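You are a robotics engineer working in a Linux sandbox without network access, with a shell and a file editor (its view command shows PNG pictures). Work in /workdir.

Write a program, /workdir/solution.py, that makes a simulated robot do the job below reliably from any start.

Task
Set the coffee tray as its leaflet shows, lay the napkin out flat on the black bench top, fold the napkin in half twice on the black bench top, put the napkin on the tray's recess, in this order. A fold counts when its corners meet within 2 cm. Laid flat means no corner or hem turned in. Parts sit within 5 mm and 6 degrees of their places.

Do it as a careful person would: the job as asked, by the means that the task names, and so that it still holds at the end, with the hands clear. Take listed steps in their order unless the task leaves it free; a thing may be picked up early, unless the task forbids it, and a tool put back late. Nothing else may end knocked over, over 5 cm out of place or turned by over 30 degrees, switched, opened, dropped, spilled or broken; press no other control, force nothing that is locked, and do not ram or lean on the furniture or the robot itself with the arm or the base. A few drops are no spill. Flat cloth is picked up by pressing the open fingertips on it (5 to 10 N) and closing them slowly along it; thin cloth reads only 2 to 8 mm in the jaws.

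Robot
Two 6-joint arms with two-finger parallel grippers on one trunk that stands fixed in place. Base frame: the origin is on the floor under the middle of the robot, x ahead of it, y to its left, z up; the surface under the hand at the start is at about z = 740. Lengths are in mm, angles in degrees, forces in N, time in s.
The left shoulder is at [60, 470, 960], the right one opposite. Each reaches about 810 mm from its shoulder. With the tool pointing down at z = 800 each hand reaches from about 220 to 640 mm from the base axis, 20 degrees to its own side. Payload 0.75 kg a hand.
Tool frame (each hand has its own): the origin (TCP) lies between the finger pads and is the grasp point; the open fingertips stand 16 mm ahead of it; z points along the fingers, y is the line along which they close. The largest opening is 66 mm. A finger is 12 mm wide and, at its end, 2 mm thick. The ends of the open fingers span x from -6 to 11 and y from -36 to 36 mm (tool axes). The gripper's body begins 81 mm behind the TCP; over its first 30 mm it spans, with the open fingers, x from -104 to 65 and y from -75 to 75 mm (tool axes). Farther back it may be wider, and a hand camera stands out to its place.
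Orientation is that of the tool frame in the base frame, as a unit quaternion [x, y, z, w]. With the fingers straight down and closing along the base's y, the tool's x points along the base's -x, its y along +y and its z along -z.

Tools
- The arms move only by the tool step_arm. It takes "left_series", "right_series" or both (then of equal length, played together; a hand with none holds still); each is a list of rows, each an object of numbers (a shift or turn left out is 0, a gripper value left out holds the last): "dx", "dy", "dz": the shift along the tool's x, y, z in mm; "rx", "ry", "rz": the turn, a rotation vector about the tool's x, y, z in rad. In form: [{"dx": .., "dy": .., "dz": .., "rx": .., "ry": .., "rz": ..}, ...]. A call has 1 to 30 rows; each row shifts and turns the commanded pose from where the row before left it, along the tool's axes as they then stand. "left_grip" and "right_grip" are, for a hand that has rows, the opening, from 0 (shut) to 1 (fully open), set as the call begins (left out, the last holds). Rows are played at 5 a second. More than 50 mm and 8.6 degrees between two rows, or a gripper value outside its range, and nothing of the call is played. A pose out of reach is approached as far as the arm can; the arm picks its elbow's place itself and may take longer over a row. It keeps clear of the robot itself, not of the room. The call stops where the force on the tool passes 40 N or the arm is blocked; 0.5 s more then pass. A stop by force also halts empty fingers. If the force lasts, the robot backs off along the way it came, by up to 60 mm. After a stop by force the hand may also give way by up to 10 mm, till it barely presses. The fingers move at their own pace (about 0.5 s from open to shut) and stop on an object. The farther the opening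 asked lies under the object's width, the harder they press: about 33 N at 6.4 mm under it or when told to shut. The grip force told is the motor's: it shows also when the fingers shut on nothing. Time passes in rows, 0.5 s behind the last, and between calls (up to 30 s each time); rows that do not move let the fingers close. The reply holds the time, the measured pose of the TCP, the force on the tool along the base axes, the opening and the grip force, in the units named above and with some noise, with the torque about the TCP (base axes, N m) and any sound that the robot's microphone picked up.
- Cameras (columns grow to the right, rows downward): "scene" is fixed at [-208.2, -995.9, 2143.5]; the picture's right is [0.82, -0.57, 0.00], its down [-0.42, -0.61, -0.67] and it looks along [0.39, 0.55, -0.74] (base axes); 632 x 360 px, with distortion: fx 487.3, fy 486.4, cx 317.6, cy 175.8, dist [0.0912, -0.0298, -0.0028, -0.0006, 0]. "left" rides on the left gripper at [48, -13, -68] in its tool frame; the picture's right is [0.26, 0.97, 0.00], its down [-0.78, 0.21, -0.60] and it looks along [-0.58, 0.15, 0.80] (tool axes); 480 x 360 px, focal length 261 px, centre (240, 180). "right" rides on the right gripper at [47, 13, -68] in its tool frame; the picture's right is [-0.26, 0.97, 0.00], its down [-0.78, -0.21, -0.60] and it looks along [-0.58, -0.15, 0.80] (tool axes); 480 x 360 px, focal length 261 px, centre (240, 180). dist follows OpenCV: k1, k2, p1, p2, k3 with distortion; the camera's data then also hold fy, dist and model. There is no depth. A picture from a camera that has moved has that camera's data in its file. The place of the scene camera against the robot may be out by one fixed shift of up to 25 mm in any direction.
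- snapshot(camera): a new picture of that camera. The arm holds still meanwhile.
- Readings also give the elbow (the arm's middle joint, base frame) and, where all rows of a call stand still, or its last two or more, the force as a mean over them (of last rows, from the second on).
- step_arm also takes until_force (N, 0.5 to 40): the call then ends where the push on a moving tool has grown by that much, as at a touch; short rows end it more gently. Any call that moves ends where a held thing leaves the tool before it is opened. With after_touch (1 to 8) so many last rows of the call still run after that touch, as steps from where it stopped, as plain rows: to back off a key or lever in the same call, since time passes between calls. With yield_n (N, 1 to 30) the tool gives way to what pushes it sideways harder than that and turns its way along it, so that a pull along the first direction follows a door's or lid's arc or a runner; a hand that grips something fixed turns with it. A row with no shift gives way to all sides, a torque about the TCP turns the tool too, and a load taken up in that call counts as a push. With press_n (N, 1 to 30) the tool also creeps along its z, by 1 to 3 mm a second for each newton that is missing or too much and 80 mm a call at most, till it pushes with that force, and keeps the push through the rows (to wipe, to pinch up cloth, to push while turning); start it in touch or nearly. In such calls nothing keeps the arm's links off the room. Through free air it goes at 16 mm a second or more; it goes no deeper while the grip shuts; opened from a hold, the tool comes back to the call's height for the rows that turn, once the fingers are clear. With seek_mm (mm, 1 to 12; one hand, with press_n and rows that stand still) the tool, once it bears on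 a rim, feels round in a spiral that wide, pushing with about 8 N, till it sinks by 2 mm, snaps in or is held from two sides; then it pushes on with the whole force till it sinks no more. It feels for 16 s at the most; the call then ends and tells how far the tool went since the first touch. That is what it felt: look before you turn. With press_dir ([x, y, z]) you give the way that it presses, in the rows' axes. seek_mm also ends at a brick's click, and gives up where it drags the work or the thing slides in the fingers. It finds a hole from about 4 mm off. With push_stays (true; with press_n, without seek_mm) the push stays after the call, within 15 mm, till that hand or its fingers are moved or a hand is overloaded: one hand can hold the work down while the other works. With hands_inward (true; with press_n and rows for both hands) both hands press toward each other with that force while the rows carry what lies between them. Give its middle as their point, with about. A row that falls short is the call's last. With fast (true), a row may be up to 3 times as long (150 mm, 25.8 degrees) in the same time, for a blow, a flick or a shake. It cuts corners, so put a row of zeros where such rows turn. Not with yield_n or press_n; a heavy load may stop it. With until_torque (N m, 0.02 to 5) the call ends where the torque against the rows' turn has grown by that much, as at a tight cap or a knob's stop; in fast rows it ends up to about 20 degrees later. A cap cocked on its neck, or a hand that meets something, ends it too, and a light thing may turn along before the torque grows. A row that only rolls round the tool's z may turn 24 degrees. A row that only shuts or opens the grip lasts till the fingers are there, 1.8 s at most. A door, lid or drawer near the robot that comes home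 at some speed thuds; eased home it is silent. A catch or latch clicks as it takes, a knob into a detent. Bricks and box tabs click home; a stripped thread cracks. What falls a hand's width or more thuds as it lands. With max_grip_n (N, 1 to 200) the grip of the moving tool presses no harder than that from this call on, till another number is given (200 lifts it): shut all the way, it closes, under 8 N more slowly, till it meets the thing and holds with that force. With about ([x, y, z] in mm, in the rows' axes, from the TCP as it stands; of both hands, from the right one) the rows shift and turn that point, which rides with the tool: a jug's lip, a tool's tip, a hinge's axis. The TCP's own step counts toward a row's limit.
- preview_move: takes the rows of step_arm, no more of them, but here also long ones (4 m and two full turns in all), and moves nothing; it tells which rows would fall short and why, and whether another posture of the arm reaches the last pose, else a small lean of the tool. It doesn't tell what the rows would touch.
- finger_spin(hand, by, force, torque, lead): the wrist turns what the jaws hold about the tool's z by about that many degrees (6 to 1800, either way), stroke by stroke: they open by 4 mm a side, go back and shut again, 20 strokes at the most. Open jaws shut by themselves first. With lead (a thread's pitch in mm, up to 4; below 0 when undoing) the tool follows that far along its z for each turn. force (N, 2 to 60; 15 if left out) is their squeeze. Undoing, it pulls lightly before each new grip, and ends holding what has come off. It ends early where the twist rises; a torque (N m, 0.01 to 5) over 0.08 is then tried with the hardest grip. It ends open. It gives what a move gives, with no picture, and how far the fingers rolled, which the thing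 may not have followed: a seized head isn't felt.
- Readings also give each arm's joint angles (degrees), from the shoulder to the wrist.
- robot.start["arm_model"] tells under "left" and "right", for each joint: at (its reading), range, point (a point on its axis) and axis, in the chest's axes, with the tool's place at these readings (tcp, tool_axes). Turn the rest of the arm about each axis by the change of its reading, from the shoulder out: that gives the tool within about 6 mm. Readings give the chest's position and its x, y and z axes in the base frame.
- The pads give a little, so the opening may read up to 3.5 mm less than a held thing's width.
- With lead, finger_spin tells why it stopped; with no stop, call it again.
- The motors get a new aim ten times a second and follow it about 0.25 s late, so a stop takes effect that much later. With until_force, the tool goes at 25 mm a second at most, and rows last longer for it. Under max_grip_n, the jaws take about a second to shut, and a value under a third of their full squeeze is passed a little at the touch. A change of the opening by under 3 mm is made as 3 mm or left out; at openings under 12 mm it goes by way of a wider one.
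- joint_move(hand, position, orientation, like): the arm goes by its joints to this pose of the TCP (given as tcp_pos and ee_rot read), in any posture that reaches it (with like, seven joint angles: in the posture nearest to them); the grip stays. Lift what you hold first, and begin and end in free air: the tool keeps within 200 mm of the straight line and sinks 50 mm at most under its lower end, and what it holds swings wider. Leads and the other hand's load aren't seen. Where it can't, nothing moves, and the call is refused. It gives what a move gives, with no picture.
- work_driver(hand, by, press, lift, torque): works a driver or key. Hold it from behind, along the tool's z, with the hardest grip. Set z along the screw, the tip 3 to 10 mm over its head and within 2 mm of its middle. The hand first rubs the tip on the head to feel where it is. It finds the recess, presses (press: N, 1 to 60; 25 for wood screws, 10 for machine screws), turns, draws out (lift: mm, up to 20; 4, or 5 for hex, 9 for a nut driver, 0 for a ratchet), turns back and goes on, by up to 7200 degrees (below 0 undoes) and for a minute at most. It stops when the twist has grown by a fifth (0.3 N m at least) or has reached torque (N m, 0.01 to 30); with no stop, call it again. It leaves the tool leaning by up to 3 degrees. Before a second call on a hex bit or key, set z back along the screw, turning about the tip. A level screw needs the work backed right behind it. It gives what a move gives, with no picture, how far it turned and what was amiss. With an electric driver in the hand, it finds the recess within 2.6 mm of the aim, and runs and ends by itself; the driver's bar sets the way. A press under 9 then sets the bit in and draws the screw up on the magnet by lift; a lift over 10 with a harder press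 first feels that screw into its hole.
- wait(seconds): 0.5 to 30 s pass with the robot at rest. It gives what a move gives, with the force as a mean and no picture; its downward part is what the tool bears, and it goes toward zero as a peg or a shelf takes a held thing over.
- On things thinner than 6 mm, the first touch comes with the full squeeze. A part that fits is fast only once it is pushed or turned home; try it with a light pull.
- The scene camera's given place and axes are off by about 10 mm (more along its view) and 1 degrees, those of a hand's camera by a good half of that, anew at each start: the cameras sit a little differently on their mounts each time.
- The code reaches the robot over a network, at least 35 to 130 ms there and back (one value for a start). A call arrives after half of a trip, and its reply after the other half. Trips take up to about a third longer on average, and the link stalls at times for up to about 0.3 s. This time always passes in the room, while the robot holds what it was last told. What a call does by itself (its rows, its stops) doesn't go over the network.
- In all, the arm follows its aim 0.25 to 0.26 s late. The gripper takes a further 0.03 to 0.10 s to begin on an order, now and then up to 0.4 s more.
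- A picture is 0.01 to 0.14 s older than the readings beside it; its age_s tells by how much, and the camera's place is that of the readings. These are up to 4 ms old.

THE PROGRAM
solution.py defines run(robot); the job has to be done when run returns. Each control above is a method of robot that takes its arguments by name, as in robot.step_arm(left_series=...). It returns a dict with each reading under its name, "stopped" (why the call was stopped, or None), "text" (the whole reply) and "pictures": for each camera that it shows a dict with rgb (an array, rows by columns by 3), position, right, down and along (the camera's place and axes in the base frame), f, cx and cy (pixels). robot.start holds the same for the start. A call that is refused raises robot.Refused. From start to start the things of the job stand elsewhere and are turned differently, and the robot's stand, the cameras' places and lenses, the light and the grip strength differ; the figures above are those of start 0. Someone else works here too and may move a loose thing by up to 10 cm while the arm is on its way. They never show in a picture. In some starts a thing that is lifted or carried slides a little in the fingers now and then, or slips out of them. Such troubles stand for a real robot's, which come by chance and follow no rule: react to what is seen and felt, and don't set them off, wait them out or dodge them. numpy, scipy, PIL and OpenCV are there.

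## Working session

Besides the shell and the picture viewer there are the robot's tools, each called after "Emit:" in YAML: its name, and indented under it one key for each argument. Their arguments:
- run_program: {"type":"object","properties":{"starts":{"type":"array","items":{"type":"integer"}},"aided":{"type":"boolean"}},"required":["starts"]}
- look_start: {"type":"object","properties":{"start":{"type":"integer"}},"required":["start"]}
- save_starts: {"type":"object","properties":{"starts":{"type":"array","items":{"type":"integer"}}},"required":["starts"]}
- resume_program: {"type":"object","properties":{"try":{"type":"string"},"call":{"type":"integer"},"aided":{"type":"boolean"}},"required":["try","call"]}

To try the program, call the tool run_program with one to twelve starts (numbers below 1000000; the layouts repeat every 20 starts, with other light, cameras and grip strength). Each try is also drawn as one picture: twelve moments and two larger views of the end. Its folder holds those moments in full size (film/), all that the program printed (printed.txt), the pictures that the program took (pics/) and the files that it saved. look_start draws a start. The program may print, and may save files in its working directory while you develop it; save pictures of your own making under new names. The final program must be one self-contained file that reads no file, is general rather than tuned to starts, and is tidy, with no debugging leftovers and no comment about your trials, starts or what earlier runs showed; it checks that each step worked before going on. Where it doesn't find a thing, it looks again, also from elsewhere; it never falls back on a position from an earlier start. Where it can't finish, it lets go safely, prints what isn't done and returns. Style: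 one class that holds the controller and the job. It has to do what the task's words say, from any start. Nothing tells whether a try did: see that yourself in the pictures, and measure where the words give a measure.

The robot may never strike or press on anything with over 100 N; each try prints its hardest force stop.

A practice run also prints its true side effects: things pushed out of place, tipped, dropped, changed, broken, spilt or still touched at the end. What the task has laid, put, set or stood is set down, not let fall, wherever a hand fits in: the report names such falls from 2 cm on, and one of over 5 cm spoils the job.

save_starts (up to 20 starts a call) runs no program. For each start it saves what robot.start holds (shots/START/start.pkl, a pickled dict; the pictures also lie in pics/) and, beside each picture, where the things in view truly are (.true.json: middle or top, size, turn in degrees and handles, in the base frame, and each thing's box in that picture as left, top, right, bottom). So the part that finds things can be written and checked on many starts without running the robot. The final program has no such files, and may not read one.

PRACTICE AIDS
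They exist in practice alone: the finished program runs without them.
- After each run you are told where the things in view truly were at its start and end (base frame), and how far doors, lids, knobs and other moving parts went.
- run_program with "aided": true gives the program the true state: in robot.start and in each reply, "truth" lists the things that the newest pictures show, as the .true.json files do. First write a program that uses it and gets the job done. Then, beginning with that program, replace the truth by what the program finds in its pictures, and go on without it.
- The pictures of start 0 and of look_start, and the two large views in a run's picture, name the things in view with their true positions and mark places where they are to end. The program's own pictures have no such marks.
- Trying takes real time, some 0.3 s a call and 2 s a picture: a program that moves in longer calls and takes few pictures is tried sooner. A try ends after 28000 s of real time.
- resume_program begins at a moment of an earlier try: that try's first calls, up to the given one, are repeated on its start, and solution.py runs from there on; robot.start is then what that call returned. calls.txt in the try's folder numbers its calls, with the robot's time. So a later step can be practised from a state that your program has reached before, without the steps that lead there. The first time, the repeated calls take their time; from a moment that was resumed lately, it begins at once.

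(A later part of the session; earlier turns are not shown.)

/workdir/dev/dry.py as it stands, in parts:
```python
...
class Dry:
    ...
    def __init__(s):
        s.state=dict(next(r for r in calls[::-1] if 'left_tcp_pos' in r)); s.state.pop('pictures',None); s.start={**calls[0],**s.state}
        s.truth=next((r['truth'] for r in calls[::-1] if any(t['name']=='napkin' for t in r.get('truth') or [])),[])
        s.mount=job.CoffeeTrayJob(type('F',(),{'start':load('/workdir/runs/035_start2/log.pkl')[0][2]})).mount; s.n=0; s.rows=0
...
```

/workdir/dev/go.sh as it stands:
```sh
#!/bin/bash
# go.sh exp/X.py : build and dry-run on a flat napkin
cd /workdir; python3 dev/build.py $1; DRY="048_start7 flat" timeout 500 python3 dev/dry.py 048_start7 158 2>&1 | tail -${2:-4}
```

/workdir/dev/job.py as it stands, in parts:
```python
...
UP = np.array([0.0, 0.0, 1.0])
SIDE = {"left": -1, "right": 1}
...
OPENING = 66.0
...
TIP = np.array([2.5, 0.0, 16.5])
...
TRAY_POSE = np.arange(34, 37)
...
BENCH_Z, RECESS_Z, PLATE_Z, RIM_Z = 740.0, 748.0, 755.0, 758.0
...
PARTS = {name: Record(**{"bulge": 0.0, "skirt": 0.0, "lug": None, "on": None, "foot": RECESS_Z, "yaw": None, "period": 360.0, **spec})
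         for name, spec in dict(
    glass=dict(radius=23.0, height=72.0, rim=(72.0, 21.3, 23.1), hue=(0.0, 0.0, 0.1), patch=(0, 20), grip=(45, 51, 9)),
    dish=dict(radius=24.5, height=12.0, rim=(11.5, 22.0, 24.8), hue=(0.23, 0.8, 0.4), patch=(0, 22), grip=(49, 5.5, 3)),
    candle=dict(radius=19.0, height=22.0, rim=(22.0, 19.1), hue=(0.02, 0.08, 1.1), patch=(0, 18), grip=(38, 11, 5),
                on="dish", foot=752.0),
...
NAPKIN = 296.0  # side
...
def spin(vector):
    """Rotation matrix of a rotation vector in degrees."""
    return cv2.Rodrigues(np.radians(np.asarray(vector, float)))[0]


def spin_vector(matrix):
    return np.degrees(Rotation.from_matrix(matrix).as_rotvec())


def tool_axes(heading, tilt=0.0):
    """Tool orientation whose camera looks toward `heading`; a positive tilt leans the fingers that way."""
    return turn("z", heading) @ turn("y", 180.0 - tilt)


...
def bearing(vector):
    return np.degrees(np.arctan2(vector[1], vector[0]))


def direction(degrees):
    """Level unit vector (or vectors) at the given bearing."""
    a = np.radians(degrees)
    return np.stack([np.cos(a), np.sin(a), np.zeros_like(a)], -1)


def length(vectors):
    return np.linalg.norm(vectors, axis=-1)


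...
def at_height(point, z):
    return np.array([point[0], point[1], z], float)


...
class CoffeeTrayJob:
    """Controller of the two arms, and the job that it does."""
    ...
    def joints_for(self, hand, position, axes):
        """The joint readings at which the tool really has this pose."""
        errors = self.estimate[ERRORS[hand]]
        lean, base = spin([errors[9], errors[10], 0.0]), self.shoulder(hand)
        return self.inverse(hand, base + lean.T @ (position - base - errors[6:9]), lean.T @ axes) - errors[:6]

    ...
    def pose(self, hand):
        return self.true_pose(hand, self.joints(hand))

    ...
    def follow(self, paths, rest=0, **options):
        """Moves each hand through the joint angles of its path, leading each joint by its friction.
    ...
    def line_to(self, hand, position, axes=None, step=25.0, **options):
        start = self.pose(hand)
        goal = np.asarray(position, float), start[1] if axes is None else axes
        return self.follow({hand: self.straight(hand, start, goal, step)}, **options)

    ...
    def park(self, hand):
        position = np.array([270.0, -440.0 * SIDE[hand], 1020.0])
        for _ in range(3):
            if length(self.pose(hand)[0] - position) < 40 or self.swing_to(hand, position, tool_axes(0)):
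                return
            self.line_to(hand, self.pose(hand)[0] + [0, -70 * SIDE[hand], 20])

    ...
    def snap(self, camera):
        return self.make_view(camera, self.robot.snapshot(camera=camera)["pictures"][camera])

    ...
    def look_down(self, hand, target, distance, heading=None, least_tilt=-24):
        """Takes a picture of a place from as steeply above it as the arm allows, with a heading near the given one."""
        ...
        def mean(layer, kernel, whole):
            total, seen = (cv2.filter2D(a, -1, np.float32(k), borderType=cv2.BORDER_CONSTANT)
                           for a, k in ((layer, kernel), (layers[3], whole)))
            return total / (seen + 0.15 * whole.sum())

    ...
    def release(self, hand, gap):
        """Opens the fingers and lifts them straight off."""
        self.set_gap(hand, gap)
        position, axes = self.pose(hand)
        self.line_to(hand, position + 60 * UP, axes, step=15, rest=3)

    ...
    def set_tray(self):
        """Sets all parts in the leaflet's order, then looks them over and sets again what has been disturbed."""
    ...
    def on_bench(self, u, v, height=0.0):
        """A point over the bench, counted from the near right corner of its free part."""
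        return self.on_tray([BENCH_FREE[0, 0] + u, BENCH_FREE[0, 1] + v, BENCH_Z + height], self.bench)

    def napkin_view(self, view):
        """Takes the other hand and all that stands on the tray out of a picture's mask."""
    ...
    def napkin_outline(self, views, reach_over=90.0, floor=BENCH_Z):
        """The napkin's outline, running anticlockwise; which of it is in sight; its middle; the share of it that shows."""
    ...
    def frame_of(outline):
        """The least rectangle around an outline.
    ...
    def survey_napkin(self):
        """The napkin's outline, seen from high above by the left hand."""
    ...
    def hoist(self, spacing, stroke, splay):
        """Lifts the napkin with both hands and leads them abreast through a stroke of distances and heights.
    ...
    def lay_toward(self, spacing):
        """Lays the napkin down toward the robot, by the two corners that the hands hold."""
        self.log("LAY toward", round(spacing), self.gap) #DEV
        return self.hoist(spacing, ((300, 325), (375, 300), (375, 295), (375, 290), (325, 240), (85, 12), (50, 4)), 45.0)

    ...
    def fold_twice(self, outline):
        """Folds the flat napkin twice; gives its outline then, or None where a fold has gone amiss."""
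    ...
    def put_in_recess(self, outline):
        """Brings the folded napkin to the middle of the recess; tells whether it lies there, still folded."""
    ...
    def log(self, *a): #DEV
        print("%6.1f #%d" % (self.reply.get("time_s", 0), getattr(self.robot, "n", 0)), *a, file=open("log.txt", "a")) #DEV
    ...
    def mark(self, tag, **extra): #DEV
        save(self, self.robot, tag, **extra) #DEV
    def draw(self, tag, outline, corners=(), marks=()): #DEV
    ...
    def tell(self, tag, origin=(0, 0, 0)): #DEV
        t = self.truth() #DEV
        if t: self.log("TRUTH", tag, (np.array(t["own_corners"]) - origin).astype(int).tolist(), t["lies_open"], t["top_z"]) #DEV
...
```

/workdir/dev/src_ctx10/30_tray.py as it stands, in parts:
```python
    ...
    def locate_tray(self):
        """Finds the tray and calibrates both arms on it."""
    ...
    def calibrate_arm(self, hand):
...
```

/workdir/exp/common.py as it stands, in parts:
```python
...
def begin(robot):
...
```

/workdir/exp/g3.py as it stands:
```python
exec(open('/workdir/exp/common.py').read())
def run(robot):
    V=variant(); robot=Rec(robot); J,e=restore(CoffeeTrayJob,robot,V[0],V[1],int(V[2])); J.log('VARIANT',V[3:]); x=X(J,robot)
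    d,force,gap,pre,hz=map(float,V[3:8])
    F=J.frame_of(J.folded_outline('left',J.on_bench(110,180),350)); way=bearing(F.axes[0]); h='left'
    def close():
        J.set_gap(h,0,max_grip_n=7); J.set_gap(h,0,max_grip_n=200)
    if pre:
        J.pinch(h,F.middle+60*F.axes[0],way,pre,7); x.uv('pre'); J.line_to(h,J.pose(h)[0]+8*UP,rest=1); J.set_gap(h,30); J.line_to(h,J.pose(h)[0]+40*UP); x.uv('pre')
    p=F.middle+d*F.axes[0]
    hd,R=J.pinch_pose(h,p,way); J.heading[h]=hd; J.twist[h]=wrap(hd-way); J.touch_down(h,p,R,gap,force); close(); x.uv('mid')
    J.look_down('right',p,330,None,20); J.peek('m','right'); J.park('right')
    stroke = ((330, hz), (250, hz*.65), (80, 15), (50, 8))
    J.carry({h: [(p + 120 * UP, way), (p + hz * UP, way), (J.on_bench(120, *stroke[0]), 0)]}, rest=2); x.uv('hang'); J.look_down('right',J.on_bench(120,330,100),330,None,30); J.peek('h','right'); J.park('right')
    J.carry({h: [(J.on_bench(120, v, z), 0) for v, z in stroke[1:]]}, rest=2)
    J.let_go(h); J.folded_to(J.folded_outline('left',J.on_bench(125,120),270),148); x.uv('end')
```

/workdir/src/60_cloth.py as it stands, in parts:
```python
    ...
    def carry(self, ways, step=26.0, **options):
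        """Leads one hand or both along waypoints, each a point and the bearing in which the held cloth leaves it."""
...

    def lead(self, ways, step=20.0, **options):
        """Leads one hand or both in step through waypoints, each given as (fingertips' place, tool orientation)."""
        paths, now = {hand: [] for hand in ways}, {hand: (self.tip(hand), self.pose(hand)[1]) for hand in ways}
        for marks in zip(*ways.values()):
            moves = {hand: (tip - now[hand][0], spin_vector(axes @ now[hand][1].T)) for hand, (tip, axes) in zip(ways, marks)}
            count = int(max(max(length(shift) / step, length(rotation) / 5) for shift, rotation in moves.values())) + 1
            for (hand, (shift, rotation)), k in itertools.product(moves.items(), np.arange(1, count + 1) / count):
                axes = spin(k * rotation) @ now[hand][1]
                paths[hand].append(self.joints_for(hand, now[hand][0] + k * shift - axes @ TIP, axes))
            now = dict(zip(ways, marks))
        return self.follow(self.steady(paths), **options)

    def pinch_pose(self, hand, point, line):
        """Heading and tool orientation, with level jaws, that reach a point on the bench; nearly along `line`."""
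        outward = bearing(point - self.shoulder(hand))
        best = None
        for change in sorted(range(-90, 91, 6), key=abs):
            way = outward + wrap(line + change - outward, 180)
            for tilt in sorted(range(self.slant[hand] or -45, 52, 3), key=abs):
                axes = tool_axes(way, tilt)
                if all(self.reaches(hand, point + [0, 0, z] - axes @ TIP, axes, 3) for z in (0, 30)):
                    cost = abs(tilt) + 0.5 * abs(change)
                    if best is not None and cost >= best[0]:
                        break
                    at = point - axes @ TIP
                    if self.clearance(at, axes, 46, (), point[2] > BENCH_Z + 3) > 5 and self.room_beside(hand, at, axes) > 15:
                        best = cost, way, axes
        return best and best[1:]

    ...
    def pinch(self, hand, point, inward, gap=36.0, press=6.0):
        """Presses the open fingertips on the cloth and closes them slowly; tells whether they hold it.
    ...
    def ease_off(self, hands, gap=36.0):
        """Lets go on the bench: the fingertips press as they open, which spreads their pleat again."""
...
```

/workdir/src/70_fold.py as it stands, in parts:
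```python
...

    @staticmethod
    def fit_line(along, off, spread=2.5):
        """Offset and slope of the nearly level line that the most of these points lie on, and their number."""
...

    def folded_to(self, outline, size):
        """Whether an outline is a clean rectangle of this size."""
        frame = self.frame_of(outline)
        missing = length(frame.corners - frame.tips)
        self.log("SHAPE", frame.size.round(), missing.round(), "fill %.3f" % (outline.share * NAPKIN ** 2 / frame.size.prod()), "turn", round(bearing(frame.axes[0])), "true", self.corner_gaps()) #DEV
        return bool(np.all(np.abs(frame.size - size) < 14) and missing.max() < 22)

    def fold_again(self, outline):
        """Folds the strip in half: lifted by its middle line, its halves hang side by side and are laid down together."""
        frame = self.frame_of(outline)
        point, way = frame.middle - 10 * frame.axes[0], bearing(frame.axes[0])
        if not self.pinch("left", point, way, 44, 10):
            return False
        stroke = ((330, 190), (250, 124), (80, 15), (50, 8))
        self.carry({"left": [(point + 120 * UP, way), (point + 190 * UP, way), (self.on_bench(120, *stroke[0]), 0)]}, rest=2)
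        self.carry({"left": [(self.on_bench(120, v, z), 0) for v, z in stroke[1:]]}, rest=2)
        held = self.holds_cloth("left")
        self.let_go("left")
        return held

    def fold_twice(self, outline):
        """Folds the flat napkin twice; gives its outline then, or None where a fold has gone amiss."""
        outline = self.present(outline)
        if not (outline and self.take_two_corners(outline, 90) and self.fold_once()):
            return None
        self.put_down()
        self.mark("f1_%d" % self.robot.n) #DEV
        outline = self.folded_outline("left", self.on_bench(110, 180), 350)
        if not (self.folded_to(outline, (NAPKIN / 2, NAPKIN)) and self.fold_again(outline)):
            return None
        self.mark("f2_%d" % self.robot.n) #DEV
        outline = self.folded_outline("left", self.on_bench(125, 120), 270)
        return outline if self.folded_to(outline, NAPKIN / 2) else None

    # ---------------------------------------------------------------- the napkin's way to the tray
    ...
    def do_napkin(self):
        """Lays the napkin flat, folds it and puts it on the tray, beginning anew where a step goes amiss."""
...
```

```bash
cd /workdir && cp -r src dev/src_ctx11 && python3 - <<'E'
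import re
p='src/60_cloth.py'; s=open(p).read()
a=s.index('    def lead(self, ways'); b=s.index('    def pinch_pose')
s=s[:a]+'''    def pivot(self, hand, axes):
        """Turns the tool about its fingertips."""
        tip, start = self.tip(hand), self.pose(hand)[1]
        rotation = spin_vector(axes @ start.T)
        turns = [spin(k * rotation) @ start for k in np.linspace(0, 1, int(length(rotation) / 7) + 2)[1:]]
        return self.follow({hand: [self.joints_for(hand, tip - now @ TIP, now) for now in turns]}, rest=3)

'''+s[b:]
open(p,'w').write(s)
p='src/70_fold.py'; s=open(p).read()
a=s.index('    @staticmethod\n    def fit_line'); b=s.index('    def folded_to')
s=s[:a]+'''    def lower_corners(self):
        """The left and right corner that lie on the bench under the held half, as the left hand sees them; or None."""
        held, corners = self.tip("left"), []
        for heading, lean, outward in ((-110, 8, 135), (-58, -27, 225)):
            self.pivot("left", spin(lean * direction(-15)) @ tool_axes(heading))
            self.heading["left"] = heading
            outline = self.napkin_outline([self.napkin_view(self.snap("left"))], reach_over=15.0)
            if outline is None:
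                return None
            ahead = np.where(outline.points[:, 0] < held[0] - 50, outline.points @ direction(outward), -np.inf)
            index = int(ahead.argmax())
            self.draw("laid", outline, marks=[outline.points[index]]) #DEV
            if not outline.sighted[(index + np.arange(-8, 9)) % len(ahead)].all():
                return None
            corners.append(outline.points[index] + 2 * direction(outward))
        self.tell("view", self.on_bench(0, 0)); self.log("lower", (np.array(corners) - self.on_bench(0, 0))[:, :2].round().tolist(), round(length(corners[0] - corners[1]))) #DEV
        return corners

    def fold_once(self, spacing=250.0):
        """Folds the napkin, held by its near corners, by laying down its lower half and turning back over it."""
        for attempt, splay in enumerate((45.0, 25.0, 60.0)):
            if not self.hoist(spacing, ((50, 200), (0, 305), (0, 300), (0, 295), (50, 240), (165, 125)), splay):
                return False
            corners = self.lower_corners()
            if corners and abs(length(corners[0] - corners[1]) - NAPKIN) < 18 + 5 * attempt:
                break
        else:
            corners = None
        self.mark("view%d" % self.robot.n) #DEV
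        if corners is None:
            if self.lay_toward(spacing):
                self.ease_off(SIDE)
            return False
        middle, line = np.mean(corners, 0), bearing(corners[0] - corners[1])
        for stroke, step in ((((125, 115), (100, 92), (75, 70)), 26.0), (((60, 58), (45, 45), (32, 20), (27, 7)), 14.0)):
            self.carry({hand: [(middle + back * direction(line - 90) - side * spacing / 2 * direction(line) + z * UP,
                                line - 90 + 45 * side) for back, z in stroke] for hand, side in SIDE.items()}, step, rest=2)
        self.tell("down", self.on_bench(0, 0)) #DEV
        held = all(map(self.holds_cloth, SIDE))
        self.ease_off(SIDE)
        return held

'''+s[b:]
s=s.replace('''        point, way = frame.middle - 10 * frame.axes[0], bearing(frame.axes[0])
        if not self.pinch("left", point, way, 44, 10):
            return False
''','''        point, way = frame.middle + [-10, 3] @ frame.axes, bearing(frame.axes[0])
        if not self.pinch("left", point, way, getattr(self, "gap2", 56), 7):
            return False
        self.tell("mid", self.on_bench(0, 0)) #DEV
''')
s=s.replace('''        self.carry({"left": [(self.on_bench(120, v, z), 0) for v, z in stroke[1:]]}, rest=2)
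''','''        self.tell("hang", self.on_bench(0, 0)) #DEV
        self.carry({"left": [(self.on_bench(120, v, z), 0) for v, z in stroke[1:]]}, rest=2)
''')
s=s.replace('''        return outline if self.folded_to(outline, NAPKIN / 2) else None
''','''        self.look_down("left", self.frame_of(outline).corners[3] + [20, -20, 0], 170) #DEV
        return outline if self.folded_to(outline, NAPKIN / 2) else None
''')
s+='''
    # ---------------------------------------------------------------- the whole job

    def leave(self):
        """Sets down whatever the hands still hold, and takes them clear."""
        for hand in SIDE:
            if 15 < self.gap[hand] < OPENING - 4 and self.reply[hand + "_gripper_force"] > 5:
                self.line_to(hand, at_height(self.pose(hand)[0], BENCH_Z + 15), step=6, until_force=12)
                self.release(hand, OPENING)
        if self.estimate[TRAY_POSE].any():
            self.put_down()
        self.park("left")

    def work(self):
        """Does the job, and prints how it stands."""
        try:
            self.locate_tray()
            for hand in SIDE:
                self.calibrate_arm(hand)
                self.park(hand)
            self.set_tray()
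            self.do_napkin()
        except (self.Trouble, self.robot.Refused) as trouble:
            print("Stopped:", trouble)
        self.leave()
        steps = {**{name: "setting the " + name for name in PARTS}, "flat": "laying the napkin flat",
                 "folded": "folding the napkin", "placed": "putting the napkin on the recess"}
        undone = [words for step, words in steps.items() if step not in self.done]
        print("Not done: %s." % ", ".join(undone) if undone else "The tray is set, and the folded napkin lies on its recess.")
'''
open(p,'w').write(s)
open('src/90_run.py','w').write('''

def run(robot):
    CoffeeTrayJob(robot).work()
''')
E
cat > exp/n1.py <<'E'
exec(open('/workdir/exp/common.py').read())
class Budget(Exception): pass
def run(robot):
    import traceback
    J,x=begin(robot); J.gap2=(50,56)[int(abs(robot.start['left_tcp_pos'][0])*10)%2]; J.log('TY',x.ty,'gap2',J.gap2)
    old=J.put_down
    def put_down():
        if J.robot.n>430: raise Budget()
        old()
    J.put_down=put_down
    try: J.do_napkin(); J.log('RESULT done')
    except Budget: J.log('RESULT budget')
    except Exception: J.log('RESULT',traceback.format_exc()[-600:])
    J.put_down=old; J.leave()
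E
sed -n 1,60p src/30_tray.py; dev/go.sh exp/n1.py; tail -20 /tmp/dry/log.txt | cut -c1-150
```

```text
    # ---------------------------------------------------------------- tray and calibration

    def on_tray(self, points, pose=None):
        """Base coordinates of points given in the tray's frame."""
        x, y, yaw = self.estimate[TRAY_POSE] if pose is None else pose
        return np.asarray(points, float) @ turn("z", yaw).T + [x, y, 0.0]

    def to_tray(self, points, pose=None):
        x, y, yaw = self.estimate[TRAY_POSE] if pose is None else pose
        return (np.asarray(points, float) - [x, y, 0.0]) @ turn("z", yaw)

    @property
    def bench(self):
        """The tray's pose when first seen, which is the bench's frame."""
        return self.sightings[0].tray if self.sightings else self.estimate[TRAY_POSE]

    @staticmethod
    def tray_edges(eye):
        """Points and outward normals of the tray's outline and seats, and which belong to the outline."""
        points, normals = [], []
        for axis, count in ((0, 32), (1, 48)):
            for sign in (-1, 1):
                side = np.zeros((count, 3))
                side[:, axis] = sign * TRAY_HALF[axis]
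                side[:, 1 - axis] = np.linspace(-1, 1, count) * (TRAY_HALF[1 - axis] - 4)
                side[:, 2] = np.where(side[:, 0] > PLATE_U, PLATE_Z, RIM_Z)
                if sign * eye[axis] > TRAY_HALF[axis]:
                    side[:, 2] = BENCH_Z
                points.append(side)
                normals.append(np.tile(np.eye(3)[axis] * sign, (count, 1)))
        ring = direction(np.arange(0, 360, 11.25))
        for u, v, radius in SEATS.values():
            points.append([u, v, PLATE_Z] + radius * ring)
            normals.append(ring)
        points = np.vstack(points)
        return points, np.vstack(normals), np.arange(len(points)) < 160

    @staticmethod
    def redness(rgb):
        return np.log((rgb[..., 0] + 8) / (rgb[..., 2] + 8))

    def find_tray(self, views):
        """Rough pose of the tray: an oak-coloured rectangle with the dark bench around it."""
        pitch = 5.0
        grid = self.level_grid((150, -600), (900, 600), PLATE_Z, pitch)
        oak, dark, seen = (np.zeros(grid.shape[:2], np.float32) for _ in range(3))
        for view in views:
            rgb, free = self.from_above(view, view.rgb, grid), self.from_above(view, self.tray_free(view), grid)
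            red, green = self.redness(rgb), np.log((rgb[..., 1] + 8) / (rgb[..., 2] + 8))
            oak += free * ((red > 0.18) & (red < 0.85) & (green > 0.3 * red) & (green < 0.8 * red))
            dark += free * ((red < 0.12) & (rgb.mean(2) < 120))
            seen += free
        within, without = (1.6 * oak - 0.6 * seen) / np.maximum(seen, 1), (dark - oak) / np.maximum(seen, 1)
        best = -np.inf
        for yaw in range(-30, 31, 2):
            local = np.abs(self.level_grid((-225, -225), (226, 226), 0.0, pitch) @ turn("z", yaw))[..., :2]
            outside = (local - TRAY_HALF).max(-1)
            inside, around = np.float32(outside < 0), np.float32((outside > 0) & (outside < 25))
            score = (cv2.filter2D(within, -1, inside / inside.sum(), borderType=cv2.BORDER_CONSTANT)
                     + 0.4 * cv2.filter2D(without, -1, around / around.sum(), borderType=cv2.BORDER_CONSTANT))
NO ATTRIBUTE lead 2094
NO ATTRIBUTE lead 2096
NO ATTRIBUTE lead 2150
dry ok: calls 5 rows 26 cpu 0
 325.6 #0 TY -172 gap2 50
 325.6 #4 TRUTH survey 0.89 [[300, 9, 12], [319, 300, 1], [24, 314, 4], [14, 28, 6]] 0.96 753.0
 325.6 #4 RESULT  in lay_flat
    self.mark("c%d" % self.robot.n, lays=lays, fresh=fresh) #DEV
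    ~~~~~~~~~^^^^^^^^^^^^^^^^^^^^^^^^^^^^^^^^^^^^^^^^^^^^^^
  File "/workdir/solution.py", line 2010, in mark
    save(self, self.robot, tag, **extra) #DEV
    ~~~~^^^^^^^^^^^^^^^^^^^^^^^^^^^^^^^^
  File "/workdir/dev/lib.py", line 100, in save
    pickle.dump((st,extra),open(f'ck_{tag}.pkl','wb')); robot.note('ck',est=J.estimate,cov=J.covariance,mount=J.mount); J.log('CHECKPOINT',tag,'call',
    ~~~~~~~~~~~^^^^^^^^^^^^^^^^^^^^^^^^^^^^^^^^^^^^^^^
AttributeError: Can't get local object 'run.<locals>.put_down'
```

```bash
cd /workdir && cat > exp/n1.py <<'E'
exec(open('/workdir/exp/common.py').read())
class Budget(Exception): pass
LIMIT=[430]
_put_down=CoffeeTrayJob.put_down
def put_down(J):
    if J.robot.n>LIMIT[0]: raise Budget()
    _put_down(J)
CoffeeTrayJob.put_down=put_down
def run(robot):
    import traceback
    J,x=begin(robot); J.gap2=(50,56)[int(abs(robot.start['left_tcp_pos'][0])*10)%2]; J.log('TY',x.ty,'gap2',J.gap2)
    try: J.do_napkin(); J.log('RESULT done')
    except Budget: J.log('RESULT budget')
    except Exception: J.log('RESULT',traceback.format_exc()[-600:])
    LIMIT[0]=9999; J.leave()
E
dev/go.sh exp/n1.py; grep -v TRUTH /tmp/dry/log.txt | cut -c1-150 | head -40; grep -A8 RESULT /tmp/dry/log.txt
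```

```text
NO ATTRIBUTE lead 2095
NO ATTRIBUTE lead 2097
NO ATTRIBUTE lead 2151
dry ok: calls 486 rows 3445 cpu 8
 325.6 #0 TY -172 gap2 50
 325.6 #4 CHECKPOINT c4 call 4
 325.6 #4 flaws [ 6.  7.  6. 36.] 1 True
 325.6 #7 corner right [19. 28.] 92 [182, 299] 6
 325.6 #16 press right 36.0 [ 0.08  4.04 -5.46] [0, 0, 36.68987216500852] 47 47 0
 325.6 #18 firm right 2 [ 0.08  4.04 -5.46] [0, 0, 36.68987216500852] 47 47 0
 325.6 #20 corner left [ 29. 317.] 90 [142, 257] 7
 325.6 #25 press left 36.0 [-0.56  1.57  3.64] [0, 0, 8.854808912305089] -50 -50 0
 325.6 #27 firm left 2 [-0.56  1.57  3.64] [0, 0, 8.854808912305089] -50 -50 0
 325.6 #27 LAY toward 246 {'left': 2, 'right': 2}
 325.6 #42 CHECKPOINT c42 call 42
 325.6 #42 faults 0.88 [0.2 0.4 0.3 0.4] [260. 282. 292. 293.] [14.  0.  3. 11.] [401. 396.]
 325.6 #42 DRAG 1 [3.1 3.4 2.1 2.7] [0 0 0 0]
 325.6 #55 faults 0.89 [0.2 0.3 0.4 0.4] [263. 282. 293. 293.] [13.  0.  3. 10.] [402. 398.]
 325.6 #55 DRAG 0 [2.9 3.1 2.1 2.4] [0 0 0 0]
 325.6 #68 faults 0.89 [0.2 0.3 0.3 0.3] [263. 282. 293. 294.] [13.  0.  5. 10.] [401. 399.]
 325.6 #68 DRAG 3 [3.  3.  2.2 2.4] [0 0 0 0]
 325.6 #81 faults 0.89 [0.3 0.3 0.4 0.4] [262. 281. 293. 293.] [13.  0.  3. 11.] [402. 396.]
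 325.6 #81 flaws [ 7.  7.  8. 25.] 2 False
 325.6 #84 corner right [20. 28.] 91 [185, 300] 7
 325.6 #91 press right 36.0 [0.87 6.94 2.87] [0, 0, 11.582141990349783] 47 47 0
 325.6 #93 firm right 2 [0.87 6.94 2.87] [0, 0, 11.5821419903491] 47 47 0
 325.6 #95 corner left [ 29. 318.] 89 [137, 259] 4
 325.6 #100 press left 36.0 [-1.56  2.86  3.69] [0, 0, 8.718329321359874] -51 -51 0
 325.6 #102 firm left 2 [-1.56  2.86  3.69] [0, 0, 8.718329321359874] -51 -51 0
 325.6 #102 LAY away 246 {'left': 2, 'right': 2}
 325.6 #114 CHECKPOINT c114 call 114
 325.6 #114 flaws [ 8.  7.  7. 27.] 3 True
 325.6 #117 corner right [20. 28.] 92 [184, 293] 9
 325.6 #124 press right 36.0 [-0.02  4.23 -4.48] [0, 0, 33.812458803006734] 47 47 0
 325.6 #126 firm right 2 [-0.02  4.23 -4.48] [0, 0, 33.812458803006734] 47 47 0
 325.6 #128 corner left [ 29. 318.] 90 [134, 254] 5
 325.6 #134 press left 36.0 [-1.8   2.93  4.03] [0, 0, 7.663050203750913] -51 -51 0
 325.6 #136 firm left 2 [-1.8   2.93  4.03] [0, 0, 7.663050203751254] -51 -51 0
 325.6 #136 LAY toward 246 {'left': 2, 'right': 2}
 325.6 #151 CHECKPOINT c151 call 151
 325.6 #151 faults 0.89 [0.2 0.4 0.4 0.4] [262. 282. 294. 293.] [12.  0.  3. 11.] [401. 398.]
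 325.6 #151 DRAG 1 [3.1 3.2 2.2 2.6] [0 0 0 0]
 325.6 #155 faults 0.88 [0.2 0.2 0.3 0.5] [261. 281. 294. 293.] [14.  0.  2. 10.] [400. 397.]
 325.6 #155 DRAG 0 [3.1 3.3 2.1 2.6] [0 0 0 0]
 325.6 #484 RESULT budget
```

```bash
cd /workdir && cat > exp/d1.py <<'E'
exec(open('/workdir/exp/common.py').read())
def run(robot):
    J,x=begin(robot); o=J.survey_napkin()
    ft=J.folded_to; lc=J.lower_corners
    CoffeeTrayJob.folded_to=lambda s,*a:(ft(*a),True)[1]
    CoffeeTrayJob.lower_corners=lambda s:(J.log('LC',lc()),[J.on_bench(50,325),J.on_bench(45,35)])[1]
    o=J.fold_twice(o); J.log('R',J.put_in_recess(o)); J.leave()
E
dev/go.sh exp/d1.py; grep -v TRUTH /tmp/dry/log.txt | cut -c1-170 | head -40;  python3 dev/build.py exp/n1.py
```

```text
NO ATTRIBUTE lead 2087
NO ATTRIBUTE lead 2089
NO ATTRIBUTE lead 2143
dry ok: calls 207 rows 1247 cpu 3
 325.6 #7 corner right [19. 28.] 92 [182, 299] 6
 325.6 #16 press right 36.0 [ 0.08  4.04 -5.46] [0, 0, 36.68987216500852] 47 47 0
 325.6 #18 firm right 2 [ 0.08  4.04 -5.46] [0, 0, 36.68987216500852] 47 47 0
 325.6 #20 corner left [ 29. 317.] 90 [142, 257] 7
 325.6 #25 press left 36.0 [-0.56  1.57  3.64] [0, 0, 8.854808912305089] -50 -50 0
 325.6 #27 firm left 2 [-0.56  1.57  3.64] [0, 0, 8.854808912305089] -50 -50 0
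 325.6 #33 lower [[34.0, 327.0], [17.0, 74.0]] 254
 325.6 #33 LC [array([291.55, 271.63, 740.  ]), array([274.18,  18.43, 740.  ])]
 325.6 #33 CHECKPOINT view33 call 33
 325.6 #44 CHECKPOINT f1_44 call 44
 325.6 #48 SHAPE [295. 286.] [ 9. 16.  6. 13.] fill 0.930 turn -6 true [286, 287, 292, 295, 409, 411]
 325.6 #54 press left 56.0 [-3.02  4.05 -6.49] [0, 0, 37.212260912393845] -6 -6 0
 325.6 #56 firm left 2 [-3.02  4.05 -6.49] [0, 0, 37.21226091239248] -6 -6 0
 325.6 #60 CHECKPOINT f2_60 call 60
 325.6 #70 SHAPE [291. 282.] [ 8. 18.  8.  9.] fill 0.927 turn -5 true [286, 287, 292, 295, 409, 411]
 325.6 #71 OFF [ 41. 288.]
 325.6 #80 press right 40.0 [ 2.78  2.65 -6.8 ] [0, 0, 40.43806359010341] -5 -5 0
 325.6 #82 firm right 2 [ 2.78  2.65 -6.8 ] [0, 0, 40.43806359010341] -5 -5 0
 325.6 #98 SHAPE [324. 303.] [28. 28. 35.  1.] fill 0.813 turn 0 true [286, 287, 292, 295, 409, 411]
 325.6 #98 OFF [ 44. 269.]
 325.6 #107 press right 40.0 [  0.9   -1.51 -12.12] [0, 0, 32.72818323312242] 0 0 0
 325.6 #109 firm right 2 [  0.9   -1.51 -12.12] [0, 0, 32.7281832331214] 0 0 0
 325.6 #125 SHAPE [331. 291.] [31. 25. 37.  1.] fill 0.827 turn -2 true [286, 287, 292, 295, 409, 411]
 325.6 #125 OFF [ 43. 269.]
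 325.6 #134 press right 40.0 [ -0.25  -2.19 -12.97] [0, 0, 35.3023981495237] -2 -2 0
 325.6 #136 firm right 2 [ -0.25  -2.19 -12.97] [0, 0, 35.302398149523015] -2 -2 0
 325.6 #152 SHAPE [328. 289.] [30. 29. 35.  1.] fill 0.838 turn -1 true [286, 287, 292, 295, 409, 411]
 325.6 #152 OFF [ 44. 269.]
 325.6 #161 press right 40.0 [ -0.07  -2.07 -12.72] [0, 0, 34.57020058355431] -1 -1 0
 325.6 #163 firm right 2 [ -0.07  -2.07 -12.72] [0, 0, 34.57020058355431] -1 -1 0
 325.6 #179 SHAPE [319. 287.] [36. 35. 28.  1.] fill 0.870 turn 2 true [286, 287, 292, 295, 409, 411]
 325.6 #179 OFF [ 45. 269.]
 325.6 #188 press right 40.0 [  0.18  -1.76 -12.52] [0, 0, 33.98140596635915] 2 2 0
 325.6 #190 firm right 2 [  0.18  -1.76 -12.52] [0, 0, 33.981405966358466] 2 2 0
 325.6 #206 SHAPE [317. 286.] [38. 35. 25.  2.] fill 0.879 turn 3 true [286, 287, 292, 295, 409, 411]
 325.6 #206 R False
NO ATTRIBUTE lead 2095
NO ATTRIBUTE lead 2097
NO ATTRIBUTE lead 2151
```

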